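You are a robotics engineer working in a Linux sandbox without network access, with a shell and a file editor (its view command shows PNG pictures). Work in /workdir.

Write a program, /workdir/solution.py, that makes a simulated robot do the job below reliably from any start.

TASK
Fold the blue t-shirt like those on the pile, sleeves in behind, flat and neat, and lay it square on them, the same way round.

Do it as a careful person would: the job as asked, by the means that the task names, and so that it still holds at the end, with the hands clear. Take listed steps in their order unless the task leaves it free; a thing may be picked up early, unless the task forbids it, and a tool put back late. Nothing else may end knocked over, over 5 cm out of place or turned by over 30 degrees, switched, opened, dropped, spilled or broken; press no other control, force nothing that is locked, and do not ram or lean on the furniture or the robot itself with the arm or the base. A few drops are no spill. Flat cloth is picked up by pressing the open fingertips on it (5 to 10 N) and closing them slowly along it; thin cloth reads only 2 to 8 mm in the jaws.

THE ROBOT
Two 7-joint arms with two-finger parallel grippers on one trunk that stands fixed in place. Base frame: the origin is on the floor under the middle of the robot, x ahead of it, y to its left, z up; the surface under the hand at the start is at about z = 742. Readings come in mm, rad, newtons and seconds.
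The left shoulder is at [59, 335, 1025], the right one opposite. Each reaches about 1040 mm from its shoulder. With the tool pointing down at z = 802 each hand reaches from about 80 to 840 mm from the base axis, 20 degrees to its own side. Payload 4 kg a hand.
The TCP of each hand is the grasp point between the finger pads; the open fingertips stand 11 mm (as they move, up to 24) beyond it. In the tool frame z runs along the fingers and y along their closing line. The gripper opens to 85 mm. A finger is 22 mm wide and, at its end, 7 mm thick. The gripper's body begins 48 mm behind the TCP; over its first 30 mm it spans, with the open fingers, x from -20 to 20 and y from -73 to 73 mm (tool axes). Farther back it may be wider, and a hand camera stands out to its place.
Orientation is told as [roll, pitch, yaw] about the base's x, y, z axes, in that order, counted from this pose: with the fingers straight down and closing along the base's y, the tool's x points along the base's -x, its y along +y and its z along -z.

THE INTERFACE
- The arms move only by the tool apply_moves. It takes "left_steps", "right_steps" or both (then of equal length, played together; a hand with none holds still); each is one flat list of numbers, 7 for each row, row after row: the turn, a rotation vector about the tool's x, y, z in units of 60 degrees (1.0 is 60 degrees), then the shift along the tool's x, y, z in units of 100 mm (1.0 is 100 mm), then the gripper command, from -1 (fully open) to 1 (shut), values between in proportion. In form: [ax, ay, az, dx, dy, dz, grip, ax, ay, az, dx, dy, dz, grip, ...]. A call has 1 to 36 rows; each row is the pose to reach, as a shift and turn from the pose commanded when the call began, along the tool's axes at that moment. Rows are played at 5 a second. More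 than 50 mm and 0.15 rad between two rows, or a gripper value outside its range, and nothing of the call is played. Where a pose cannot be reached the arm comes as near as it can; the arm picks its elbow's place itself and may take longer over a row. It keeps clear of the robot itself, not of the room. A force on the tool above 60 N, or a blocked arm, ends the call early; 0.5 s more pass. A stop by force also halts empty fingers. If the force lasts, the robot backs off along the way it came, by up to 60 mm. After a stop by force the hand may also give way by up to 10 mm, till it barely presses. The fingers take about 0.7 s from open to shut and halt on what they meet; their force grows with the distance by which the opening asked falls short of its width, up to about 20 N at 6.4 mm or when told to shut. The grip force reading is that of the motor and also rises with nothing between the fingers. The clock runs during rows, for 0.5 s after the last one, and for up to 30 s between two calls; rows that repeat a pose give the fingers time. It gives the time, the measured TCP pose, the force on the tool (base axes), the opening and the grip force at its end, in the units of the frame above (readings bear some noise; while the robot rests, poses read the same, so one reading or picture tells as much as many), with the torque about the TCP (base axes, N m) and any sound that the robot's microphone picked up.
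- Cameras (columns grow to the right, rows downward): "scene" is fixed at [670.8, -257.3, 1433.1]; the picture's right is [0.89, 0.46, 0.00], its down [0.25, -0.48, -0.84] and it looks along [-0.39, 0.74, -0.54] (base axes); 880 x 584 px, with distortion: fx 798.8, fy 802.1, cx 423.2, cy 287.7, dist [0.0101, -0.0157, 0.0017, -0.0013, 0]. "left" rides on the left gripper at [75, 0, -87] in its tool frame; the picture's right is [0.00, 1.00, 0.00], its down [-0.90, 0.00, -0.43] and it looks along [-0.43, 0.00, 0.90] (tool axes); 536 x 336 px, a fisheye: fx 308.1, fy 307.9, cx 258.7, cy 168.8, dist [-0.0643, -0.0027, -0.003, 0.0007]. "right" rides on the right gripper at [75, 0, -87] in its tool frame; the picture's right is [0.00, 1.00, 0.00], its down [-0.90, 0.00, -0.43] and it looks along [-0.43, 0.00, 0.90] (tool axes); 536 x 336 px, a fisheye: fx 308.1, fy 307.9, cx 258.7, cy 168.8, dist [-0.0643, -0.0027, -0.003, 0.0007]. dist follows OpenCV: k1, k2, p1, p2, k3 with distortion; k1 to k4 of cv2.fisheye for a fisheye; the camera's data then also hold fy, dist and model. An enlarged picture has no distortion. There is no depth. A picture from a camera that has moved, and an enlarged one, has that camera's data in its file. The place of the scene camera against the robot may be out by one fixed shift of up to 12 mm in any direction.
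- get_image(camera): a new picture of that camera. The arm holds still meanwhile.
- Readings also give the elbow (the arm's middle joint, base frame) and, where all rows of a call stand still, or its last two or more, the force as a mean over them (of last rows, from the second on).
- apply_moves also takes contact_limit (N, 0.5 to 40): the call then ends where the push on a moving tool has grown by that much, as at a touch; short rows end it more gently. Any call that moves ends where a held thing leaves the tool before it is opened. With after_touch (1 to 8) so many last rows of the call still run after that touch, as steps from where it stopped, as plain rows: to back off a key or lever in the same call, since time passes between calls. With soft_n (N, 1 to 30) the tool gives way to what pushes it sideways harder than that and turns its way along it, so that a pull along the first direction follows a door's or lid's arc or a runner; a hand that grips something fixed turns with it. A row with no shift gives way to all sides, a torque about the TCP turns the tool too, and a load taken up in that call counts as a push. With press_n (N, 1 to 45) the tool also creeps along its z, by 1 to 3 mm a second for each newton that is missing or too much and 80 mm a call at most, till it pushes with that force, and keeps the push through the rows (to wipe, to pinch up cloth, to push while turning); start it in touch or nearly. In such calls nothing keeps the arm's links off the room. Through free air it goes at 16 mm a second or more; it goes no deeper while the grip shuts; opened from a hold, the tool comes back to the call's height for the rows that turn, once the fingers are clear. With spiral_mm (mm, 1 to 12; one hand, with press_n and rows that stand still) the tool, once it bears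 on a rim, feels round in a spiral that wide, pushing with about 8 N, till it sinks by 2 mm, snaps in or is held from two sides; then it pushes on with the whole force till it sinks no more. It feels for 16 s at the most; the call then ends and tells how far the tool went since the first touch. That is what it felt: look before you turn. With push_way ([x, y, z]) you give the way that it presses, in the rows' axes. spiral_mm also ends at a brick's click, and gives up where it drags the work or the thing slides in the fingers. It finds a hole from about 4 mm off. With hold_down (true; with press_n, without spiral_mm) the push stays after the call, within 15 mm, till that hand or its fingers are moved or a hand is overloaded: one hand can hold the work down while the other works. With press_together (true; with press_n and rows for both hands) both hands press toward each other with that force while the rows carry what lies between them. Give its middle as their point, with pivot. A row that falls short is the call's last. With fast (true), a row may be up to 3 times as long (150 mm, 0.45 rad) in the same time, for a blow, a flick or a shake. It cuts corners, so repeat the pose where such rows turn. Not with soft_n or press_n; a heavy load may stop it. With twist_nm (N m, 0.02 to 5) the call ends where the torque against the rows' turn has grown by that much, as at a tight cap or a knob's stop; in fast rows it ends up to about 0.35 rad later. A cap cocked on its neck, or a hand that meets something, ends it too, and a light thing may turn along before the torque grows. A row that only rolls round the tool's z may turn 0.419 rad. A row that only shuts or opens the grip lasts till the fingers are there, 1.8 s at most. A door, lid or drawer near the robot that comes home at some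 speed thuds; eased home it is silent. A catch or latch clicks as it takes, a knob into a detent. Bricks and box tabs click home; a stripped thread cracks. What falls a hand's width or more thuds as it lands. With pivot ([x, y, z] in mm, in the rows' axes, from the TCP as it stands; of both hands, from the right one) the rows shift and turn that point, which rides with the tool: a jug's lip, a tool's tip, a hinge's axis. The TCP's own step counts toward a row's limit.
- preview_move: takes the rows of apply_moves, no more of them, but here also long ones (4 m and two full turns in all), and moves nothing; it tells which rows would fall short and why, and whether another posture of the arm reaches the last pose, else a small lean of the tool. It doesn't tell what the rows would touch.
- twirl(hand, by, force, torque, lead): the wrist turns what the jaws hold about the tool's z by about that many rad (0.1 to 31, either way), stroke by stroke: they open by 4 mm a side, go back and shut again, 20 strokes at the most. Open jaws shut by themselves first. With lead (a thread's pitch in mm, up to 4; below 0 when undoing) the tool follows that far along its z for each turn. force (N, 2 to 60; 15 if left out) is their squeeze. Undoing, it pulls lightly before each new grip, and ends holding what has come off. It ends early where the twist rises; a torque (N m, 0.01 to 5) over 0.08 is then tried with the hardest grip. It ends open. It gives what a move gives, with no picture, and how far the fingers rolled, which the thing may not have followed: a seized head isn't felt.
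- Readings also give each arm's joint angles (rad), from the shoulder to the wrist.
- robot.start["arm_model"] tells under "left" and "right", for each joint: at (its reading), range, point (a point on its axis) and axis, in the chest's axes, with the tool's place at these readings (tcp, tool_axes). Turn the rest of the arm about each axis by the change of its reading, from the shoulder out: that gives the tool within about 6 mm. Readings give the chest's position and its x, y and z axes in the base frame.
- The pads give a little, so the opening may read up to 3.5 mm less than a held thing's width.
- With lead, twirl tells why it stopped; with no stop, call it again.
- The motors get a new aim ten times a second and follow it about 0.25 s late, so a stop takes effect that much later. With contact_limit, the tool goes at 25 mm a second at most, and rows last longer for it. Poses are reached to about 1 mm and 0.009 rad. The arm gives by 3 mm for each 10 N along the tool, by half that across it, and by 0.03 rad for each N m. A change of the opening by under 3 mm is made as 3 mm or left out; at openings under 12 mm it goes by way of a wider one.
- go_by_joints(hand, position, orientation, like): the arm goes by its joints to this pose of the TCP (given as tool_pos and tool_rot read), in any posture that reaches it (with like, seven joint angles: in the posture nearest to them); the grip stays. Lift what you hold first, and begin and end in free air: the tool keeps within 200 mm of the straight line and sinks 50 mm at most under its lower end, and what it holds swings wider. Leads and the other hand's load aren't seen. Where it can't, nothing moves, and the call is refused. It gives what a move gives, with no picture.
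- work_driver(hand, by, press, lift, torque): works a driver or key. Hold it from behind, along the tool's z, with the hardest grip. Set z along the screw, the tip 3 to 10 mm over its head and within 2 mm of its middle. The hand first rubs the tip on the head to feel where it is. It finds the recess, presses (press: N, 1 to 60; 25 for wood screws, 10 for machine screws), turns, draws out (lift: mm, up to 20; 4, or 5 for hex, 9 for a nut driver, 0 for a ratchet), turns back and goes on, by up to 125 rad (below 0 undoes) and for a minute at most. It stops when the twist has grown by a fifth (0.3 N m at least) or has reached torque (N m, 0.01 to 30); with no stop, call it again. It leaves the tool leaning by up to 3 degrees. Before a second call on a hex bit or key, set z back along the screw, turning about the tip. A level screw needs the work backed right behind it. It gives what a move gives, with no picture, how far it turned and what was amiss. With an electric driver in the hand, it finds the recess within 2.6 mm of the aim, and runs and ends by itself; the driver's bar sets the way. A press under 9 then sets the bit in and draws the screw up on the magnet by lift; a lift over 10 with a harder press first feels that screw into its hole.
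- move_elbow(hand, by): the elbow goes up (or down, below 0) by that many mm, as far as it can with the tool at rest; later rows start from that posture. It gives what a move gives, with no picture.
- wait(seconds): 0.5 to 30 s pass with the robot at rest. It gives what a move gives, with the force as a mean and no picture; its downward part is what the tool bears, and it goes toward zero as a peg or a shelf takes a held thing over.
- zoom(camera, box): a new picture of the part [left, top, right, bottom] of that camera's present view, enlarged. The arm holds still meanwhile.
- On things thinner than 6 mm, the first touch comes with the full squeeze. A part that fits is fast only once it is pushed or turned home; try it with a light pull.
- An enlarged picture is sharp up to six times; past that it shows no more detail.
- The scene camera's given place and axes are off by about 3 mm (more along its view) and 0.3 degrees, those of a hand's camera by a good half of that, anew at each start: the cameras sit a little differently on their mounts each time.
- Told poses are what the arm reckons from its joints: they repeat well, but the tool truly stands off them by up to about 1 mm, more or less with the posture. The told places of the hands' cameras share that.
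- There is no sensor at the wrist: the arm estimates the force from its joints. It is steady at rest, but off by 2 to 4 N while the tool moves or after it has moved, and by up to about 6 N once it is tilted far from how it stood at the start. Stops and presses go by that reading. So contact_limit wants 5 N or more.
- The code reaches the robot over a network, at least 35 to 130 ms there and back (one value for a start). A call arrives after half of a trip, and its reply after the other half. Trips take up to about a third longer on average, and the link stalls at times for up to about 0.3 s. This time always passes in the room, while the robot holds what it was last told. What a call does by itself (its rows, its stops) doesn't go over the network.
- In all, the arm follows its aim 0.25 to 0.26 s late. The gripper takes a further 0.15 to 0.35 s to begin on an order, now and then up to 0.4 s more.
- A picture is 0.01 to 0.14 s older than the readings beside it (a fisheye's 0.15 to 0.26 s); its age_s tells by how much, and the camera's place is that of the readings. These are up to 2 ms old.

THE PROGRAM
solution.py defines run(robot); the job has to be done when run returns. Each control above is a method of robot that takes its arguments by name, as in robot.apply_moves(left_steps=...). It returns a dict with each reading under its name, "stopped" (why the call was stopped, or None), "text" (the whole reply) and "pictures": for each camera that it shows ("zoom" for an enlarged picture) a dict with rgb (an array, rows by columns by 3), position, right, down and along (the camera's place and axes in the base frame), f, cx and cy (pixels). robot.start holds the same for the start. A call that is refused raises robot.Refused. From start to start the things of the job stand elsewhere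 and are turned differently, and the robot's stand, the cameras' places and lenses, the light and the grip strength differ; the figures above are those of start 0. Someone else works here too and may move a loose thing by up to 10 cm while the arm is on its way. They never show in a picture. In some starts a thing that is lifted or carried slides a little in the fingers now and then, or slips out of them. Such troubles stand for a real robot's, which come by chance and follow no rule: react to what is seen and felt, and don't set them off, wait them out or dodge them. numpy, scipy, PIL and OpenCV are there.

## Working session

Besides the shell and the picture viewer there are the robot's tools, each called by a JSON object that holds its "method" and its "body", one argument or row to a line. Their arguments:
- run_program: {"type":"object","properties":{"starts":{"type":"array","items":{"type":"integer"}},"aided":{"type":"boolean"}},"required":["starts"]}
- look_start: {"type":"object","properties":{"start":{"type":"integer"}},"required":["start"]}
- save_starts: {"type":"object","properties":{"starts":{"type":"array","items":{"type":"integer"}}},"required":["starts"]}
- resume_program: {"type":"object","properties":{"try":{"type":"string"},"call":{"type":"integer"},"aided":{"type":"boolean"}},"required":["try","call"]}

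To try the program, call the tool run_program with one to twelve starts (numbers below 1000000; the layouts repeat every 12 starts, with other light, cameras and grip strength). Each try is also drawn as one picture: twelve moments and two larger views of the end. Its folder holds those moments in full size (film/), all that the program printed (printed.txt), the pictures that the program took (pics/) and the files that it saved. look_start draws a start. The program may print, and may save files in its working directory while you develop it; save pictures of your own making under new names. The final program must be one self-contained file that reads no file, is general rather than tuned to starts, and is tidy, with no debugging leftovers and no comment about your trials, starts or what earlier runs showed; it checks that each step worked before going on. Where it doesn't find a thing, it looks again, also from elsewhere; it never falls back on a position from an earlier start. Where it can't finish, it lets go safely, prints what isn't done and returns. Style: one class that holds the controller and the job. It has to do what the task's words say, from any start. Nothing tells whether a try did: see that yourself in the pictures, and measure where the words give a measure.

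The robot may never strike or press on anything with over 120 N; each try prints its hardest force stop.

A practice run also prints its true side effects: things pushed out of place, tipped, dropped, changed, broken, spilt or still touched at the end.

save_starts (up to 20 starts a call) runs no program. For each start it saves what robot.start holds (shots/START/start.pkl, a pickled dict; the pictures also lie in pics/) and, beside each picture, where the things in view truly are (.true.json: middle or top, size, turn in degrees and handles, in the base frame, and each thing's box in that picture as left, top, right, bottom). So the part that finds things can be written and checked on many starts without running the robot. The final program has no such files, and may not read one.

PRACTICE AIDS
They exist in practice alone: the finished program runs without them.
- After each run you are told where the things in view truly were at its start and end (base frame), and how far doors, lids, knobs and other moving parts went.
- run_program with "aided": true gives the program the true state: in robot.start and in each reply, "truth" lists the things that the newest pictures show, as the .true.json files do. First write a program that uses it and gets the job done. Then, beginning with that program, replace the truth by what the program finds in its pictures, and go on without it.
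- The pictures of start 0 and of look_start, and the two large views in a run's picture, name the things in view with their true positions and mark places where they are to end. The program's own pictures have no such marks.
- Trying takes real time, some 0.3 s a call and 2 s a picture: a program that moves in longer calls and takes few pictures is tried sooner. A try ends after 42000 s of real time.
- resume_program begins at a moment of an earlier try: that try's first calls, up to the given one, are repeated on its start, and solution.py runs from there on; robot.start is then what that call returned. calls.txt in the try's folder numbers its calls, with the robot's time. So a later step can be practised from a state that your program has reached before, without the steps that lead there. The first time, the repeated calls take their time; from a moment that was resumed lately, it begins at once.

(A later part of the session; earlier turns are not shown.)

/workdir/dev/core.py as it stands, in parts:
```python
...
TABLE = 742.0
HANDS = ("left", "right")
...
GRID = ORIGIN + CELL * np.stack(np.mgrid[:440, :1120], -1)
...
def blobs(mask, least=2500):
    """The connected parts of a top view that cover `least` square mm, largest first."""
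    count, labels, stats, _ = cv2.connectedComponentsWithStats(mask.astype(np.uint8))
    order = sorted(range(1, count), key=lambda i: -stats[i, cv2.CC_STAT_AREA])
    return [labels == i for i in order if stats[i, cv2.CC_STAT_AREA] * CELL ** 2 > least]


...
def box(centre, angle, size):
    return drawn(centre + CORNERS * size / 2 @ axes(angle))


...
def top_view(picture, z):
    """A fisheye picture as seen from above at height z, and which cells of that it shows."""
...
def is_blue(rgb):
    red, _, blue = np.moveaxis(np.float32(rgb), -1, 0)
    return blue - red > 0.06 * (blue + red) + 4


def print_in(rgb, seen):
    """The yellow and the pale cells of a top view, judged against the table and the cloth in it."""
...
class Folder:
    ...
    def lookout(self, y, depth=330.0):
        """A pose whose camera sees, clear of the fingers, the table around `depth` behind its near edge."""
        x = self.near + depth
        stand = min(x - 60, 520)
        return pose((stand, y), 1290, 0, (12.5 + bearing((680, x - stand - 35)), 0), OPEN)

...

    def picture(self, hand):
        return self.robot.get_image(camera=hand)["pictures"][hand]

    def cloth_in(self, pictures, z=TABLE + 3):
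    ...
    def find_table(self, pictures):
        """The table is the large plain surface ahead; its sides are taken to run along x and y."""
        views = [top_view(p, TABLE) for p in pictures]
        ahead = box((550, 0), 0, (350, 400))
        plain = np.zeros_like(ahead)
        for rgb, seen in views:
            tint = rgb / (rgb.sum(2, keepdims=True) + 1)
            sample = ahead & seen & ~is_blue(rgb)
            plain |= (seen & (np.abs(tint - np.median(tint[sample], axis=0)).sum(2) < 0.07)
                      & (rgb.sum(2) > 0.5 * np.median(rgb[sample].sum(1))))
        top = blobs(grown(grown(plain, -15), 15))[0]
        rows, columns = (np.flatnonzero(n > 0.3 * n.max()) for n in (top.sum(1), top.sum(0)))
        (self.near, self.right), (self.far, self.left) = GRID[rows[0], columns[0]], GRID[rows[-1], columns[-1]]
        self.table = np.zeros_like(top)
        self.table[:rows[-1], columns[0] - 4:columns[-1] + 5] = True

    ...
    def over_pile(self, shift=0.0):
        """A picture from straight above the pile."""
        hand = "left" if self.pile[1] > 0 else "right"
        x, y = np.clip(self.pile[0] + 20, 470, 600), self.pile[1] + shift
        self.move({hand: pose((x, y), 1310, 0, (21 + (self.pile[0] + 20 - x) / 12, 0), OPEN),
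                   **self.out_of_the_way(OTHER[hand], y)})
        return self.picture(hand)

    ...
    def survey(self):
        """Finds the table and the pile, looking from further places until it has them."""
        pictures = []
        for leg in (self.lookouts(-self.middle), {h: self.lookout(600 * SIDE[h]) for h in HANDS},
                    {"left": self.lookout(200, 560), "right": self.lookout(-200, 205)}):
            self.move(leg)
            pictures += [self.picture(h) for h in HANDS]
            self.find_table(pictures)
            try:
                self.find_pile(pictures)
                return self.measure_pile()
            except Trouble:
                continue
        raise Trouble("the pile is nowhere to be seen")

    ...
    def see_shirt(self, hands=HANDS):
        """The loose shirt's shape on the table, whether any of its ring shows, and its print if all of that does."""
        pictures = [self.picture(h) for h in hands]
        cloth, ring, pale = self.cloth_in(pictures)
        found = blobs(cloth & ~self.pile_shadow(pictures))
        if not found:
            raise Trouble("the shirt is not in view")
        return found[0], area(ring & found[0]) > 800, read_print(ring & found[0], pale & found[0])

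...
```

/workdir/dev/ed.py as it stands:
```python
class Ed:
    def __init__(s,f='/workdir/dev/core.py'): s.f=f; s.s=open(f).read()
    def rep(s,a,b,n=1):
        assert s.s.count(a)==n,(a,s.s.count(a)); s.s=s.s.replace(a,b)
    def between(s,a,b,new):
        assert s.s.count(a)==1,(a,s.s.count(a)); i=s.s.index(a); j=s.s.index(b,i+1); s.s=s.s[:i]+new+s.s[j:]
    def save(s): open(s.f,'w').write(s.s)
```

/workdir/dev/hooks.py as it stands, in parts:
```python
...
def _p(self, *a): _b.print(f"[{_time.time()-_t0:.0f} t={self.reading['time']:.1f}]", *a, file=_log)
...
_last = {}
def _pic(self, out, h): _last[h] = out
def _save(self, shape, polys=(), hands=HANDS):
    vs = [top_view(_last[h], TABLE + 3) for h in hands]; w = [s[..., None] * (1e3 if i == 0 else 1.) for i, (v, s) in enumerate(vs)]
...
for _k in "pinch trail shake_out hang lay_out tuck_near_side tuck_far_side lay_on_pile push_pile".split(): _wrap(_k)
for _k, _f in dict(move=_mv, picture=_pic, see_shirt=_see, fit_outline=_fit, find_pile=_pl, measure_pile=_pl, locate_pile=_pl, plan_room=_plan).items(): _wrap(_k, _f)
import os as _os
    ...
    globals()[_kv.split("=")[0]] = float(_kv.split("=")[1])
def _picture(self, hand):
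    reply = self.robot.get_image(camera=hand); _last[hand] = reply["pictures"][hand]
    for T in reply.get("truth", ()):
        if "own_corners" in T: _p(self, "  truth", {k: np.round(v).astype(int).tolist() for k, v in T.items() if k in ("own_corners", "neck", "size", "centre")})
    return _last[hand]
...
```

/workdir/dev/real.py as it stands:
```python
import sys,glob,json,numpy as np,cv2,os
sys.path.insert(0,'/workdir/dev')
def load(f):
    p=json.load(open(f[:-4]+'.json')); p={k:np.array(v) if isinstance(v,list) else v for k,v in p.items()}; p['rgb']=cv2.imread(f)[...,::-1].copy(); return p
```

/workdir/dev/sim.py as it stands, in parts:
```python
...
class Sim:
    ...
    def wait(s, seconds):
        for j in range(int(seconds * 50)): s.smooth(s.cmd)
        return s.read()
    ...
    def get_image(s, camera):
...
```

```bash
cd /workdir; cat > /tmp/a.py <<'E'
import sys; sys.path.insert(0,'/workdir/dev')
from real import *; import core
from core import *
rows=[]
for s in (110,111,114,115,116,117):
    fs=sorted(glob.glob(f'runs/009_start{s}/pics/0*.png')); fs=[f for f in fs if '000_' not in f]
    print(s,[os.path.basename(f) for f in fs]); r=[]
    for f in fs[:2]:
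        p=load(f); v,seen=top_view(p,TABLE)
        v=v*(0.4+0.6*seen[...,None])
        r.append(cv2.resize(v[:,160:960][::-1,::-1,::-1].astype(np.uint8),(400,220),interpolation=cv2.INTER_AREA))
        r.append(cv2.resize(p['rgb'][...,::-1],(351,220),interpolation=cv2.INTER_AREA))
    rows.append(np.hstack(r))
cv2.imwrite('v/a.png',np.vstack(rows))
E
python3 /tmp/a.py; for s in 110 111 114 115 116 117; do grep -v mv runs/009_start$s/log.txt | head -12; done
```

```text
110 ['006_left.png', '007_right.png', '009_right.png', '011_right.png']
111 ['006_left.png', '007_right.png', '009_left.png', '011_left.png']
114 ['006_left.png', '007_right.png', '009_right.png', '011_right.png']
115 ['006_left.png', '007_right.png', '009_right.png', '012_right.png']
116 ['006_left.png', '007_right.png', '009_right.png', '011_right.png']
117 ['006_left.png', '007_right.png', '009_right.png', '012_right.png']
[42 t=18.3]   truth {'centre': [411, 185, 783], 'own_corners': [[290, 262, 744], [416, 203, 743], [308, 132, 745], [363, 279, 743]], 'neck': [544, 141, 751]}
[43 t=18.3]   truth {'centre': [411, 185, 783], 'own_corners': [[290, 262, 744], [416, 203, 743], [308, 132, 745], [363, 279, 743]], 'neck': [544, 141, 751]}
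[43 t=18.3] pile [429, -235] 5.4 [350, 275] 777.0
[47 t=19.6]   truth {'centre': [411, 185, 783], 'own_corners': [[290, 262, 744], [416, 203, 743], [308, 132, 745], [363, 279, 743]], 'neck': [544, 141, 751]}
[53 t=21.6]   truth {'centre': [411, 185, 783], 'own_corners': [[290, 262, 744], [416, 203, 743], [308, 132, 745], [363, 279, 743]], 'neck': [544, 141, 751]}
[53 t=21.6] pile [428, -247] 4.46 [350, 275] 777.0
[53 t=21.6] pile [421, -249] 5.85 [347, 271] 759.0
[53 t=21.6] TROUBLE in move the left hand cannot reach [ 287.  218. 1290.]
[39 t=15.3]   truth {'centre': [512, 587, 783], 'own_corners': [[383, 649, 744], [515, 606, 743], [416, 522, 745], [454, 675, 743]], 'neck': [650, 559, 751]}
[40 t=15.3]   truth {'centre': [512, 587, 783], 'own_corners': [[383, 649, 744], [515, 606, 743], [416, 522, 745], [454, 675, 743]], 'neck': [650, 559, 751]}
[40 t=15.3] pile [542, 150] -22.02 [350, 275] 777.0
[47 t=18.0]   truth {'centre': [512, 587, 783], 'own_corners': [[383, 649, 744], [515, 606, 743], [416, 522, 745], [454, 675, 743]], 'neck': [650, 559, 751]}
[51 t=19.3]   truth {'centre': [512, 587, 783], 'own_corners': [[383, 649, 744], [515, 606, 743], [416, 522, 745], [454, 675, 743]], 'neck': [650, 559, 751]}
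[51 t=19.3] pile [547, 150] -19.92 [350, 275] 777.0
[52 t=19.3] pile [544, 150] -20.78 [355, 277] 759.0
[52 t=19.3] TROUBLE in move the left hand cannot reach [ 271.  194. 1292.]
[45 t=20.4]   truth {'centre': [585, 144, 783], 'own_corners': [[444, 169, 744], [583, 163, 743], [510, 56, 745], [506, 213, 743]], 'neck': [726, 154, 751]}
[47 t=20.4]   truth {'centre': [585, 144, 783], 'own_corners': [[444, 169, 744], [583, 163, 743], [510, 56, 745], [506, 213, 743]], 'neck': [726, 154, 751]}
[47 t=20.4] pile [551, -330] 2.5 [350, 275] 777.0
[54 t=23.1]   truth {'centre': [585, 144, 783], 'own_corners': [[444, 169, 744], [583, 163, 743], [510, 56, 745], [506, 213, 743]], 'neck': [726, 154, 751]}
[58 t=24.4]   truth {'centre': [585, 144, 783], 'own_corners': [[444, 169, 744], [583, 163, 743], [510, 56, 745], [506, 213, 743]], 'neck': [726, 154, 751]}
[59 t=24.4] pile [554, -330] 2.27 [350, 275] 777.0
[59 t=24.4] pile [553, -332] 1.84 [355, 277] 762.0
[59 t=24.4] TROUBLE in move the left hand cannot reach [ 270.  190. 1290.]
[42 t=19.6]   truth {'centre': [421, -10, 783], 'own_corners': [[287, 40, 744], [422, 9, 743], [332, -83, 745], [356, 72, 743]], 'neck': [561, -25, 751]}
[44 t=19.6]   truth {'centre': [421, -10, 783], 'own_corners': [[287, 40, 744], [422, 9, 743], [332, -83, 745], [356, 72, 743]], 'neck': [561, -25, 751]}
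[44 t=19.6] pile [519, -558] 16.96 [350, 275] 777.0
[51 t=22.6]   truth {'centre': [421, -10, 783], 'own_corners': [[287, 40, 744], [422, 9, 743], [332, -83, 745], [356, 72, 743]], 'neck': [561, -25, 751]}
[58 t=24.9]   truth {'centre': [421, -10, 783], 'own_corners': [[287, 40, 744], [422, 9, 743], [332, -83, 745], [356, 72, 743]], 'neck': [561, -25, 751]}
[58 t=24.9] pile [516, -571] 17.43 [350, 275] 777.0
[59 t=24.9] pile [515, -572] 17.45 [350, 271] 772.0
[59 t=24.9] TROUBLE in move the left hand cannot reach [ 270.  190. 1290.]
[39 t=16.6]   truth {'centre': [454, 178, 783], 'own_corners': [[330, 250, 744], [458, 197, 743], [353, 121, 745], [403, 270, 743]], 'neck': [589, 139, 751]}
[40 t=16.6]   truth {'centre': [454, 178, 783], 'own_corners': [[330, 250, 744], [458, 197, 743], [353, 121, 745], [403, 270, 743]], 'neck': [589, 139, 751]}
[40 t=16.6] pile [462, -340] 5.77 [350, 275] 777.0
[45 t=18.4]   truth {'centre': [454, 178, 783], 'own_corners': [[330, 250, 744], [458, 197, 743], [353, 121, 745], [403, 270, 743]], 'neck': [589, 139, 751]}
[50 t=20.4]   truth {'centre': [454, 178, 783], 'own_corners': [[330, 250, 744], [458, 197, 743], [353, 121, 745], [403, 270, 743]], 'neck': [589, 139, 751]}
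[50 t=20.4] pile [462, -349] 6.34 [350, 275] 777.0
[51 t=20.4] pile [461, -347] 5.45 [352, 276] 769.0
[51 t=20.4] TROUBLE in move the left hand cannot reach [ 270.  190. 1290.]
[39 t=16.6]   truth {'centre': [598, -402, 783], 'own_corners': [[491, -308, 744], [606, -386, 743], [488, -439, 745], [566, -302, 743]], 'neck': [723, -467, 751]}
[40 t=16.6]   truth {'centre': [598, -402, 783], 'own_corners': [[491, -308, 744], [606, -386, 743], [488, -439, 745], [566, -302, 743]], 'neck': [723, -467, 751]}
[41 t=16.6] pile [549, -697] -2.33 [350, 275] 777.0
[49 t=20.2]   truth {'centre': [598, -402, 783], 'own_corners': [[491, -308, 744], [606, -386, 743], [488, -439, 745], [566, -302, 743]], 'neck': [723, -467, 751]}
[55 t=22.3]   truth {'centre': [598, -402, 783], 'own_corners': [[491, -308, 744], [606, -386, 743], [488, -439, 745], [566, -302, 743]], 'neck': [723, -467, 751]}
[55 t=22.3] pile [552, -705] -0.7 [350, 275] 777.0
[56 t=22.3] pile [551, -708] -0.91 [352, 274] 769.0
[56 t=22.3] TROUBLE in move the left hand cannot reach [ 270.  190. 1290.]
```

View /workdir/v/a.png

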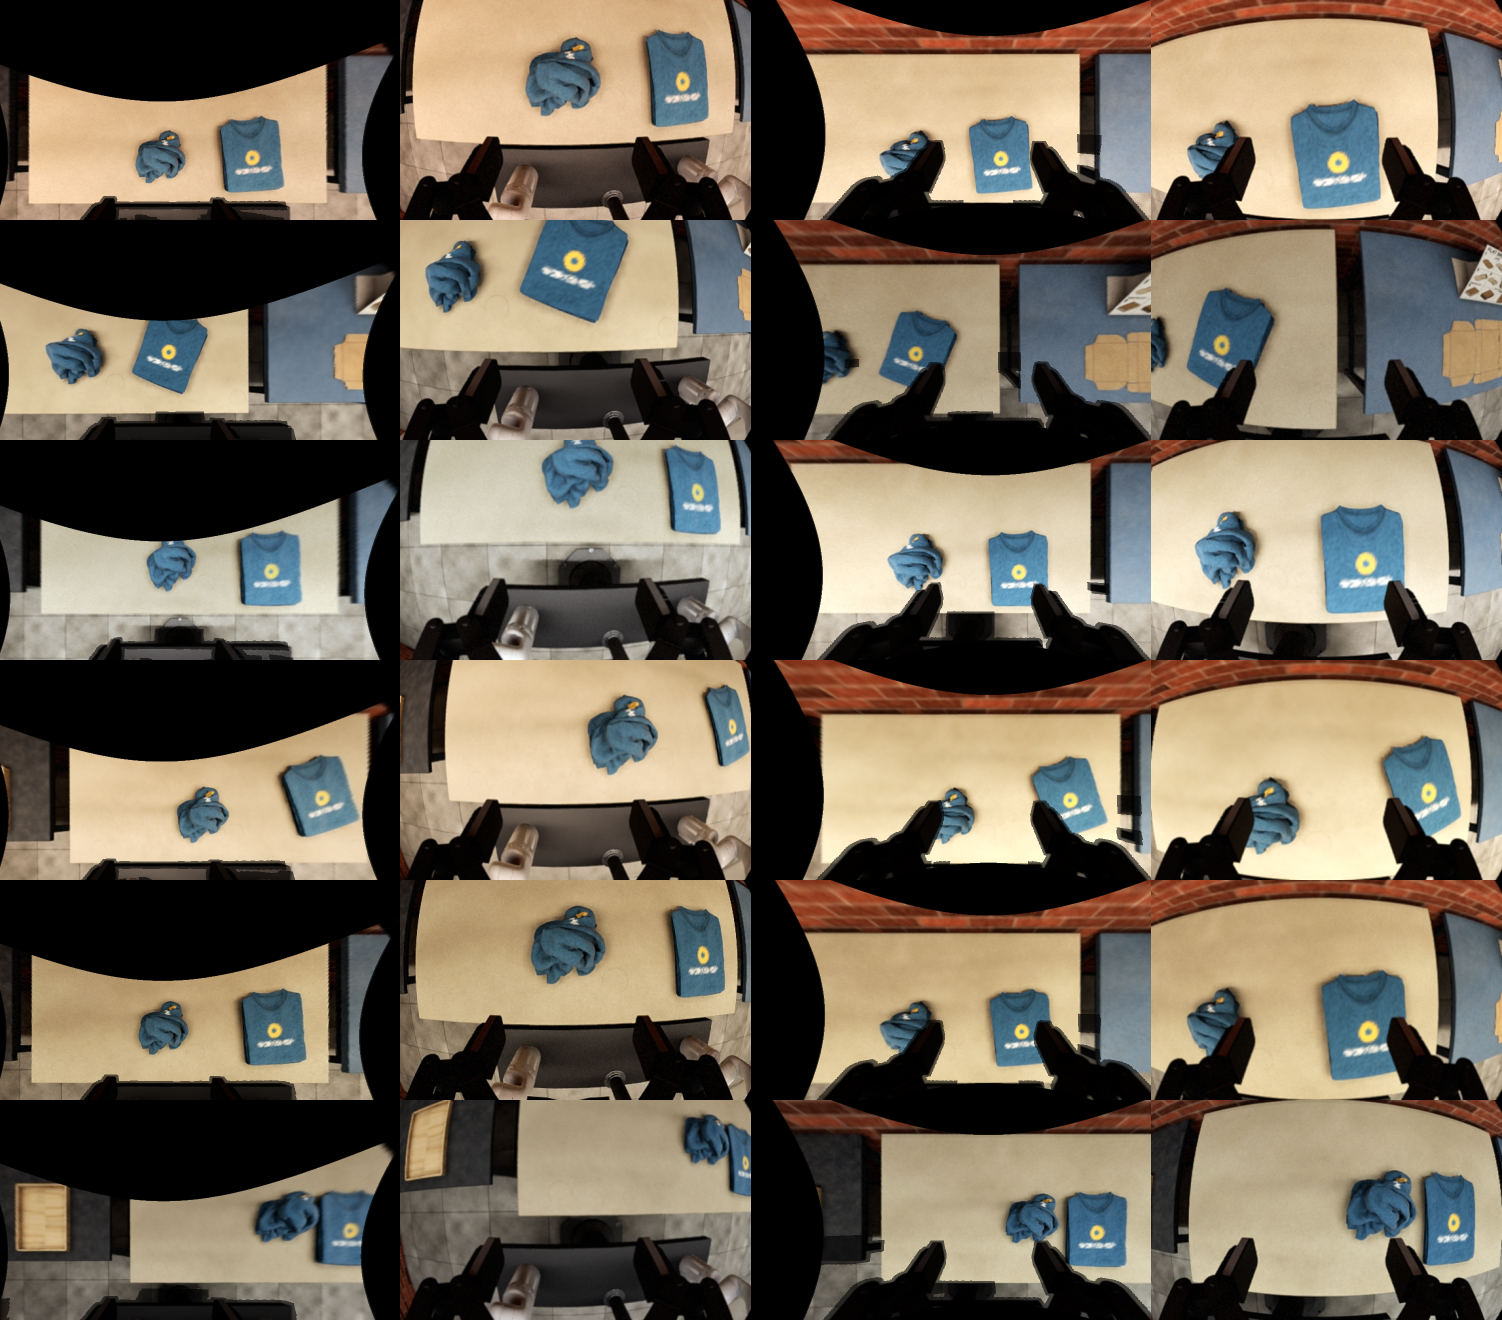

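```bash
cd /workdir; cat > /tmp/a.py <<'E'
import sys; sys.path.insert(0,'/workdir/dev')
from real import *; import core
from core import *
import warnings; warnings.simplefilter('ignore')
TR={110:180,111:225,114:330,115:180,116:180,117:280}
for s in (110,111,114,115,116,117):
    fs=sorted(glob.glob(f'runs/009_start{s}/pics/0*.png')); fs=[f for f in fs if '000_' not in f]
    P=[load(f) for f in fs]
    for p in P:
        rgb,seen=top_view(p,TABLE)
        sh=np.where((seen&~is_blue(rgb))[...,None],np.log(rgb+10),np.nan)[:160,400:720]
        st=np.abs(sh[6:]-sh[:-6]).mean(2); n=np.isfinite(st).sum(1)
        prof=np.where(n>60,np.nanmedian(st,axis=1),0)
        x=GRID[3:157,0,0]
        k=np.flatnonzero(prof>0.08)
        print(s,TR[s],'age',p.get('age_s'),'last',x[k[-1]] if len(k) else None,'peak',prof[abs(x-TR[s])<8].max().round(2),'inside',prof[x>TR[s]+20].max().round(3))
    out=[]
    for z in (750,760,770,780,790):
        c=[]
        for p in P[2:]:
            r,_=print_in(*top_view(p,z)); r&=box((500,float(p['position'][1])),0,(500,400)); c.append(GRID[blobs(r,1500)[0]].mean(0))
        out.append((z,np.round(c[1]-c[0],1).tolist()))
    print(out,P[2]['position'].round(),P[3]['position'].round())
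E
python3 /tmp/a.py; cat runs/009_start114/calls.txt | cut -c1-150
```

```text
110 180 age 0.207 last 122.5 peak 0.0 inside 0.035
110 180 age 0.225 last 195.0 peak 0.0 inside 0.028
110 180 age 0.229 last 112.5 peak 0.0 inside 0.034
110 180 age 0.216 last None peak 0.0 inside 0.031
[(750, [9.8, -3.8]), (760, [9.2, -1.4]), (770, [9.1, 1.4]), (780, [9.3, 4.3]), (790, [8.7, 6.5])] [ 507. -327. 1425.] [ 503. -150. 1428.]
111 225 age 0.237 last 240.0 peak 0.58 inside 0.029
111 225 age 0.237 last 237.5 peak 0.11 inside 0.027
111 225 age 0.251 last 242.5 peak 0.67 inside 0.027
111 225 age 0.252 last 240.0 peak 0.59 inside 0.032
[(750, [0.8, -2.2]), (760, [0.5, 0.6]), (770, [1.0, 3.1]), (780, [1.5, 5.4]), (790, [1.4, 8.0])] [ 580.   71. 1434.] [ 593.  244. 1430.]
114 330 age 0.253 last 337.5 peak 0.29 inside 0.022
114 330 age 0.179 last 340.0 peak 0.37 inside 0.018
114 330 age 0.184 last 340.0 peak 0.21 inside 0.016
114 330 age 0.193 last 340.0 peak 0.31 inside 0.011
[(750, [0.7, -3.3]), (760, [0.3, -0.6]), (770, [0.6, 1.7]), (780, [0.3, 4.8]), (790, [0.4, 7.2])] [ 599. -419. 1428.] [ 599. -240. 1430.]
115 180 age 0.217 last None peak 0.0 inside 0.019
115 180 age 0.257 last 190.0 peak 0.0 inside 0.016
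115 180 age 0.248 last None peak 0.0 inside 0.016
115 180 age 0.252 last None peak 0.0 inside 0.018
[(750, [-0.1, -5.8]), (760, [0.1, -3.0]), (770, [0.3, -1.0]), (780, [1.1, 2.2]), (790, [0.7, 4.0])] [ 556. -636. 1431.] [ 571. -469. 1428.]
116 180 age 0.242 last None peak 0.0 inside 0.03
116 180 age 0.227 last 192.5 peak 0.0 inside 0.024
116 180 age 0.216 last None peak 0.0 inside 0.034
116 180 age 0.211 last None peak 0.0 inside 0.028
[(750, [0.7, -6.2]), (760, [0.9, -3.2]), (770, [0.7, -0.2]), (780, [0.6, 1.9]), (790, [1.1, 5.1])] [ 516. -433. 1429.] [ 518. -253. 1428.]
117 280 age 0.2 last 295.0 peak 0.76 inside 0.021
117 280 age 0.194 last 292.5 peak 0.64 inside 0.021
117 280 age 0.213 last None peak 0.0 inside 0.0
117 280 age 0.187 last None peak 0.0 inside 0.023
1 10.6 s go_by_joints
2 19.6 s go_by_joints
3 20.4 s apply_moves
4 20.6 s get_image
5 20.7 s get_image
6 23.1 s apply_moves
7 23.2 s get_image
8 24.4 s apply_moves
9 24.6 s get_imageTraceback (most recent call last):
  File "/tmp/a.py", line 21, in <module>
    r,_=print_in(*top_view(p,z)); r&=box((500,float(p['position'][1])),0,(500,400)); c.append(GRID[blobs(r,1500)[0]].mean(0))
                                                                                                   ~~~~~~~~~~~~~^^^
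IndexError: list index out of range
```

```bash
cd /workdir; cat > /tmp/e.py <<'E'
import sys; sys.path.insert(0,'/workdir/dev')
from ed import Ed
e=Ed()
e.rep('''        (self.near, self.right), (self.far, self.left) = GRID[rows[0], columns[0]], GRID[rows[-1], columns[-1]]
''','''        shades = np.hstack([np.where(seen & ~is_blue(rgb), np.log(rgb.sum(2) + 30), np.nan)[:150, columns] for rgb, seen in views])
        step = np.abs(shades[6:] - shades[:-6])
        rims = np.flatnonzero((step > 0.08).sum(1) > 0.6 * np.isfinite(step).sum(1) + 10) - 2
        (self.near, self.right), (self.far, self.left) = GRID[max(rows[0], 30, *rims), columns[0]], GRID[rows[-1], columns[-1]]
''')
e.rep('''"""The table is the large plain surface ahead; its sides are taken to run along x and y."""''','''"""The table is the large plain surface ahead, beyond the last step in shade; its sides run along x and y."""''')
e.rep('''    def picture(self, hand):
        return self.robot.get_image(camera=hand)["pictures"][hand]
''','''    def pictures(self, hands=HANDS):
        """Pictures from the hands' cameras, once the arms have come to rest."""
        self.reading = self.robot.wait(seconds=0.5)
        return [self.robot.get_image(camera=h)["pictures"][h] for h in hands]
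''')
e.rep("return self.picture(hand)","return self.pictures([hand])[0]")
e.rep("pictures += [self.picture(h) for h in HANDS]","pictures += self.pictures()")
e.rep("pictures = [self.picture(h) for h in hands]","pictures = self.pictures(hands)")
e.rep("stand = min(x - 60, 520)","stand = np.clip(x - 60, 325, 520)")
e.save()
e=Ed('/workdir/dev/hooks.py')
e.rep("def _pic(self, out, h): _last[h] = out\n","")
e.rep(" picture=_pic,","")
e.between("def _picture(self, hand):","_CAP =",'''def _pictures(self, hands=HANDS):
    self.reading = self.robot.wait(seconds=0.5); said = set()
    for hand in hands:
        reply = self.robot.get_image(camera=hand); _last[hand] = reply["pictures"][hand]
        for T in reply.get("truth", ()):
            if "own_corners" in T and not said: said.add(1); _p(self, "  truth", {k: np.round(v).astype(int).tolist() for k, v in T.items() if k in ("own_corners", "neck", "size", "centre")})
    return [_last[h] for h in hands]
Folder.pictures = _pictures
''')
e.save()
E
python3 /tmp/e.py; cat > /tmp/a.py <<'E'
import sys; sys.path.insert(0,'/workdir/dev')
from real import *; import core
from core import *
TR={110:(180,-650,850),111:(225,-250,1250),114:(330,-700,800),115:(180,-860,640),116:(180,-650,850),117:(280,-1160,340)}
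for s in TR:
    fs=sorted(glob.glob(f'runs/009_start{s}/pics/0*.png')); fs=[f for f in fs if '000_' not in f]
    P=[load(f) for f in fs]
    F=Folder.__new__(Folder); F.find_table(P[:2]); print(s,TR[s],F.near,F.far,F.right,F.left)
E
python3 /tmp/a.py; grep -n "def wait" -A6 dev/sim.py dev/mock.py dev/rig.py | head -30
```

```text
110 (180, -650, 850) 177.5 925.0 -670.0 862.5
111 (225, -250, 1250) 225.0 972.5 -245.0 997.5
114 (330, -700, 800) 325.0 1072.5 -775.0 945.0
115 (180, -860, 640) 177.5 925.0 -850.0 652.5
116 (180, -650, 850) 180.0 932.5 -647.5 887.5
117 (280, -1160, 340) 280.0 1027.5 -1150.0 917.5
dev/sim.py:157:    def wait(s, seconds):
dev/sim.py-158-        for j in range(int(seconds * 50)): s.smooth(s.cmd)
dev/sim.py-159-        return s.read()
dev/sim.py-160-    def geometry(s):
dev/sim.py-161-        c = s.c; X = c.X[:, :3] + [0, 0, TZ]; T = c.tri; n = np.cross(X[T[:, 1]] - X[T[:, 0]], X[T[:, 2]] - X[T[:, 0]]); vn = np.zeros_like(X)
dev/sim.py-162-        for k in range(3): np.add.at(vn, T[:, k], n)
dev/sim.py-163-        vn /= np.linalg.norm(vn, axis=1)[:, None] + 1e-9; A = np.zeros((len(T), 3, 4)); A[..., 0] = (.4 + .65 * abs(vn @ [-.3, .3, .9]))[T]; A[..., 1:3] = (c.uv - [0, 450])[T]
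--
dev/mock.py:37:    def wait(s, seconds): s.st["time"] += seconds; return dict(s.st)
dev/mock.py-38-import os
dev/mock.py-39-for i in sys.argv[1:]: os.environ["ST"]=i; runpy.run_path("/workdir/solution.py")["run"](M(int(i)%12))
```

```bash
cd /workdir; cat > /tmp/e.py <<'E'
import sys; sys.path.insert(0,'/workdir/dev')
from ed import Ed
e=Ed()
e.rep("(top.sum(1), top.sum(0)))","(top.sum(1), top[120:].sum(0)))")
e.save()
E
python3 /tmp/e.py; python3 /tmp/a.py; ./loc "7 3" limit=60; grep -h "plan\|pile" sim/7/log.txt sim/3/log.txt | head -20; cat sim/7/out.txt | tail -3
```

```text
110 (180, -650, 850) 177.5 925.0 -645.0 852.5
111 (225, -250, 1250) 225.0 972.5 -245.0 1000.0
114 (330, -700, 800) 325.0 1072.5 -697.5 792.5
115 (180, -860, 640) 177.5 925.0 -850.0 650.0
116 (180, -650, 850) 180.0 932.5 -647.5 840.0
117 (280, -1160, 340) 280.0 1027.5 -1145.0 347.5
RESULT 3 bad t=60 awake=12 over(near,far,right,left)=[-48, -42, -536, 923] neck=[11, 720] up=0.53 top=38 pile=264/20 maxF=15 KB=7000 wall=7 warn: []  
RESULT 7 bad t=60 awake=26 over(near,far,right,left)=[-287, 273, -406, 751] neck=[214, 433] up=0.94 top=317 pile=0/0 maxF=20 KB=7000 wall=11 warn: []  
[1 t=17.1] pile [518, -572] 18.06 [350, 275] 777.0
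[1 t=21.3] pile [515, -573] 18.06 [350, 275] 777.0
[2 t=21.3] pile [515, -573] 18.09 [350, 273] 776.0
[2 t=23.3] plan 180.0 925.0 -862.5 640.0 40 [[515, -442], 0.0]
[1 t=14.4] pile [552, 147] -20.24 [350, 275] 777.0
[1 t=18.1] pile [551, 149] -20.12 [350, 275] 777.0
[2 t=18.1] pile [551, 148] -20.1 [347, 270] 782.0
[2 t=19.8] plan 222.5 975.0 -252.5 1002.5 357.94 [[551, -122], 0.0]
[2 t=19.8] > push_pile [551, -122] 0.0
[2 t=32.6] pile [532, -120] 0.0 [347, 270] 782.0
[2 t=43.2] pile [544, -119] -0.0 [347, 270] 782.0
TimeoutError

RESULT 7 bad t=60 awake=26 over(near,far,right,left)=[-287, 273, -406, 751] neck=[214, 433] up=0.94 top=317 pile=0/0 maxF=20 KB=7000
```

```bash
cd /workdir; ./mk; cp dev/prog.py solution.py
```

```text
(no output)
```

{"method": "run_program", "body": {
  "starts": [110,111,114,115,116,117],
  "aided": true
}}

```text
start 110: the program ran to its end; ended at 267 s after 112 calls; force stops 0; side effects: none; picture: runs/010_start110/film.png
truly, at the start (base frame, mm): blue t-shirt middle [411.0, 185.0, 783.0], its own corners (two of the hem, then the upper outer ends) [[290.0, 262.0, 744.0], [416.0, 203.0, 743.0], [308.0, 132.0, 745.0], [363.0, 279.0, 743.0]], the middle of its top edge [544.0, 141.0, 751.0], 13% lying open; folded blue t-shirt middle [428.0, -248.0, 771.0], turned -84.0 degrees; folded blue t-shirt middle [433.0, -250.0, 751.0], turned -87.0 degrees
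truly, at the end (base frame, mm): blue t-shirt middle [463.0, -259.0, 794.0], its own corners (two of the hem, then the upper outer ends) [[521.0, -130.0, 783.0], [523.0, -388.0, 773.0], [597.0, -368.0, 766.0], [524.0, -212.0, 827.0]], the middle of its top edge [643.0, -200.0, 795.0], 33% lying open

start 111: the program ran to its end; ended at 222 s after 96 calls; force stops 0; side effects: ws pile was pushed out of place; ws shirt is still touched; picture: runs/010_start111/film.png
truly, at the start (base frame, mm): blue t-shirt middle [512.0, 587.0, 783.0], its own corners (two of the hem, then the upper outer ends) [[383.0, 649.0, 744.0], [515.0, 606.0, 743.0], [416.0, 522.0, 745.0], [454.0, 675.0, 743.0]], the middle of its top edge [650.0, 559.0, 751.0], 13% lying open; folded blue t-shirt middle [549.0, 146.0, 771.0], turned -110.0 degrees; folded blue t-shirt middle [548.0, 146.0, 751.0], turned -113.0 degrees
truly, at the end (base frame, mm): blue t-shirt middle [487.0, 333.0, 747.0], its own corners (two of the hem, then the upper outer ends) [[248.0, 631.0, 776.0], [642.0, 726.0, 744.0], [857.0, 240.0, 743.0], [228.0, 74.0, 760.0]], the middle of its top edge [542.0, 64.0, 744.0], 89% lying open; folded blue t-shirt middle [547.0, -115.0, 751.0], turned -96.0 degrees; folded blue t-shirt middle [536.0, -113.0, 771.0], turned -90.0 degrees
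capped

start 114: the program ran to its end; ended at 214 s after 85 calls; force stops 0; side effects: ws shirt is still touched; picture: runs/010_start114/film.png
truly, at the start (base frame, mm): blue t-shirt middle [585.0, 144.0, 783.0], its own corners (two of the hem, then the upper outer ends) [[444.0, 169.0, 744.0], [583.0, 163.0, 743.0], [510.0, 56.0, 745.0], [506.0, 213.0, 743.0]], the middle of its top edge [726.0, 154.0, 751.0], 13% lying open; folded blue t-shirt middle [556.0, -334.0, 771.0], turned -88.0 degrees; folded blue t-shirt middle [561.0, -340.0, 751.0], turned -90.0 degrees
truly, at the end (base frame, mm): blue t-shirt middle [581.0, 100.0, 748.0], its own corners (two of the hem, then the upper outer ends) [[309.0, 416.0, 715.0], [747.0, 450.0, 761.0], [922.0, -28.0, 750.0], [389.0, -141.0, 759.0]], the middle of its top edge [692.0, -53.0, 760.0], 79% lying open
capped

start 115: the program ran to its end; ended at 172 s after 72 calls; force stops 0; side effects: none; picture: runs/010_start115/film.png
truly, at the start (base frame, mm): blue t-shirt middle [421.0, -10.0, 783.0], its own corners (two of the hem, then the upper outer ends) [[287.0, 40.0, 744.0], [422.0, 9.0, 743.0], [332.0, -83.0, 745.0], [356.0, 72.0, 743.0]], the middle of its top edge [561.0, -25.0, 751.0], 13% lying open; folded blue t-shirt middle [518.0, -572.0, 771.0], turned -72.0 degrees
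truly, at the end (base frame, mm): blue t-shirt middle [438.0, -2.0, 784.0], its own corners (two of the hem, then the upper outer ends) [[533.0, 114.0, 744.0], [343.0, -24.0, 750.0], [489.0, 50.0, 822.0], [430.0, -77.0, 743.0]], the middle of its top edge [546.0, 48.0, 773.0], 14% lying open
a move with the shirt in hand was cut short
capped

start 116: the program ran to its end; ended at 215 s after 85 calls; force stops 0; side effects: ws shirt is still touched; picture: runs/010_start116/film.png
truly, at the start (base frame, mm): blue t-shirt middle [454.0, 178.0, 783.0], its own corners (two of the hem, then the upper outer ends) [[330.0, 250.0, 744.0], [458.0, 197.0, 743.0], [353.0, 121.0, 745.0], [403.0, 270.0, 743.0]], the middle of its top edge [589.0, 139.0, 751.0], 13% lying open; folded blue t-shirt middle [462.0, -347.0, 771.0], turned -85.0 degrees
truly, at the end (base frame, mm): blue t-shirt middle [386.0, 103.0, 751.0], its own corners (two of the hem, then the upper outer ends) [[238.0, 504.0, 761.0], [645.0, 329.0, 744.0], [523.0, -176.0, 751.0], [493.0, 84.0, 743.0]], the middle of its top edge [276.0, -185.0, 801.0], 57% lying open; folded blue t-shirt middle [462.0, -347.0, 771.0], turned -85.0 degrees; folded blue t-shirt middle [467.0, -349.0, 751.0], turned -87.0 degrees
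capped

start 117: the program ran to its end; ended at 256 s after 141 calls; force stops 1, the hardest at 60 N; side effects: none; picture: runs/010_start117/film.png
truly, at the start (base frame, mm): blue t-shirt middle [598.0, -402.0, 783.0], its own corners (two of the hem, then the upper outer ends) [[491.0, -308.0, 744.0], [606.0, -386.0, 743.0], [488.0, -439.0, 745.0], [566.0, -302.0, 743.0]], the middle of its top edge [723.0, -467.0, 751.0], 13% lying open; folded blue t-shirt middle [553.0, -707.0, 771.0], turned -90.0 degrees
truly, at the end (base frame, mm): blue t-shirt middle [492.0, 60.0, 754.0], its own corners (two of the hem, then the upper outer ends) [[476.0, -300.0, 744.0], [584.0, -273.0, 744.0], [521.0, 254.0, 743.0], [540.0, 221.0, 743.0]], the middle of its top edge [493.0, 353.0, 744.0], 47% lying open
the pile does not slide into place
capped
```

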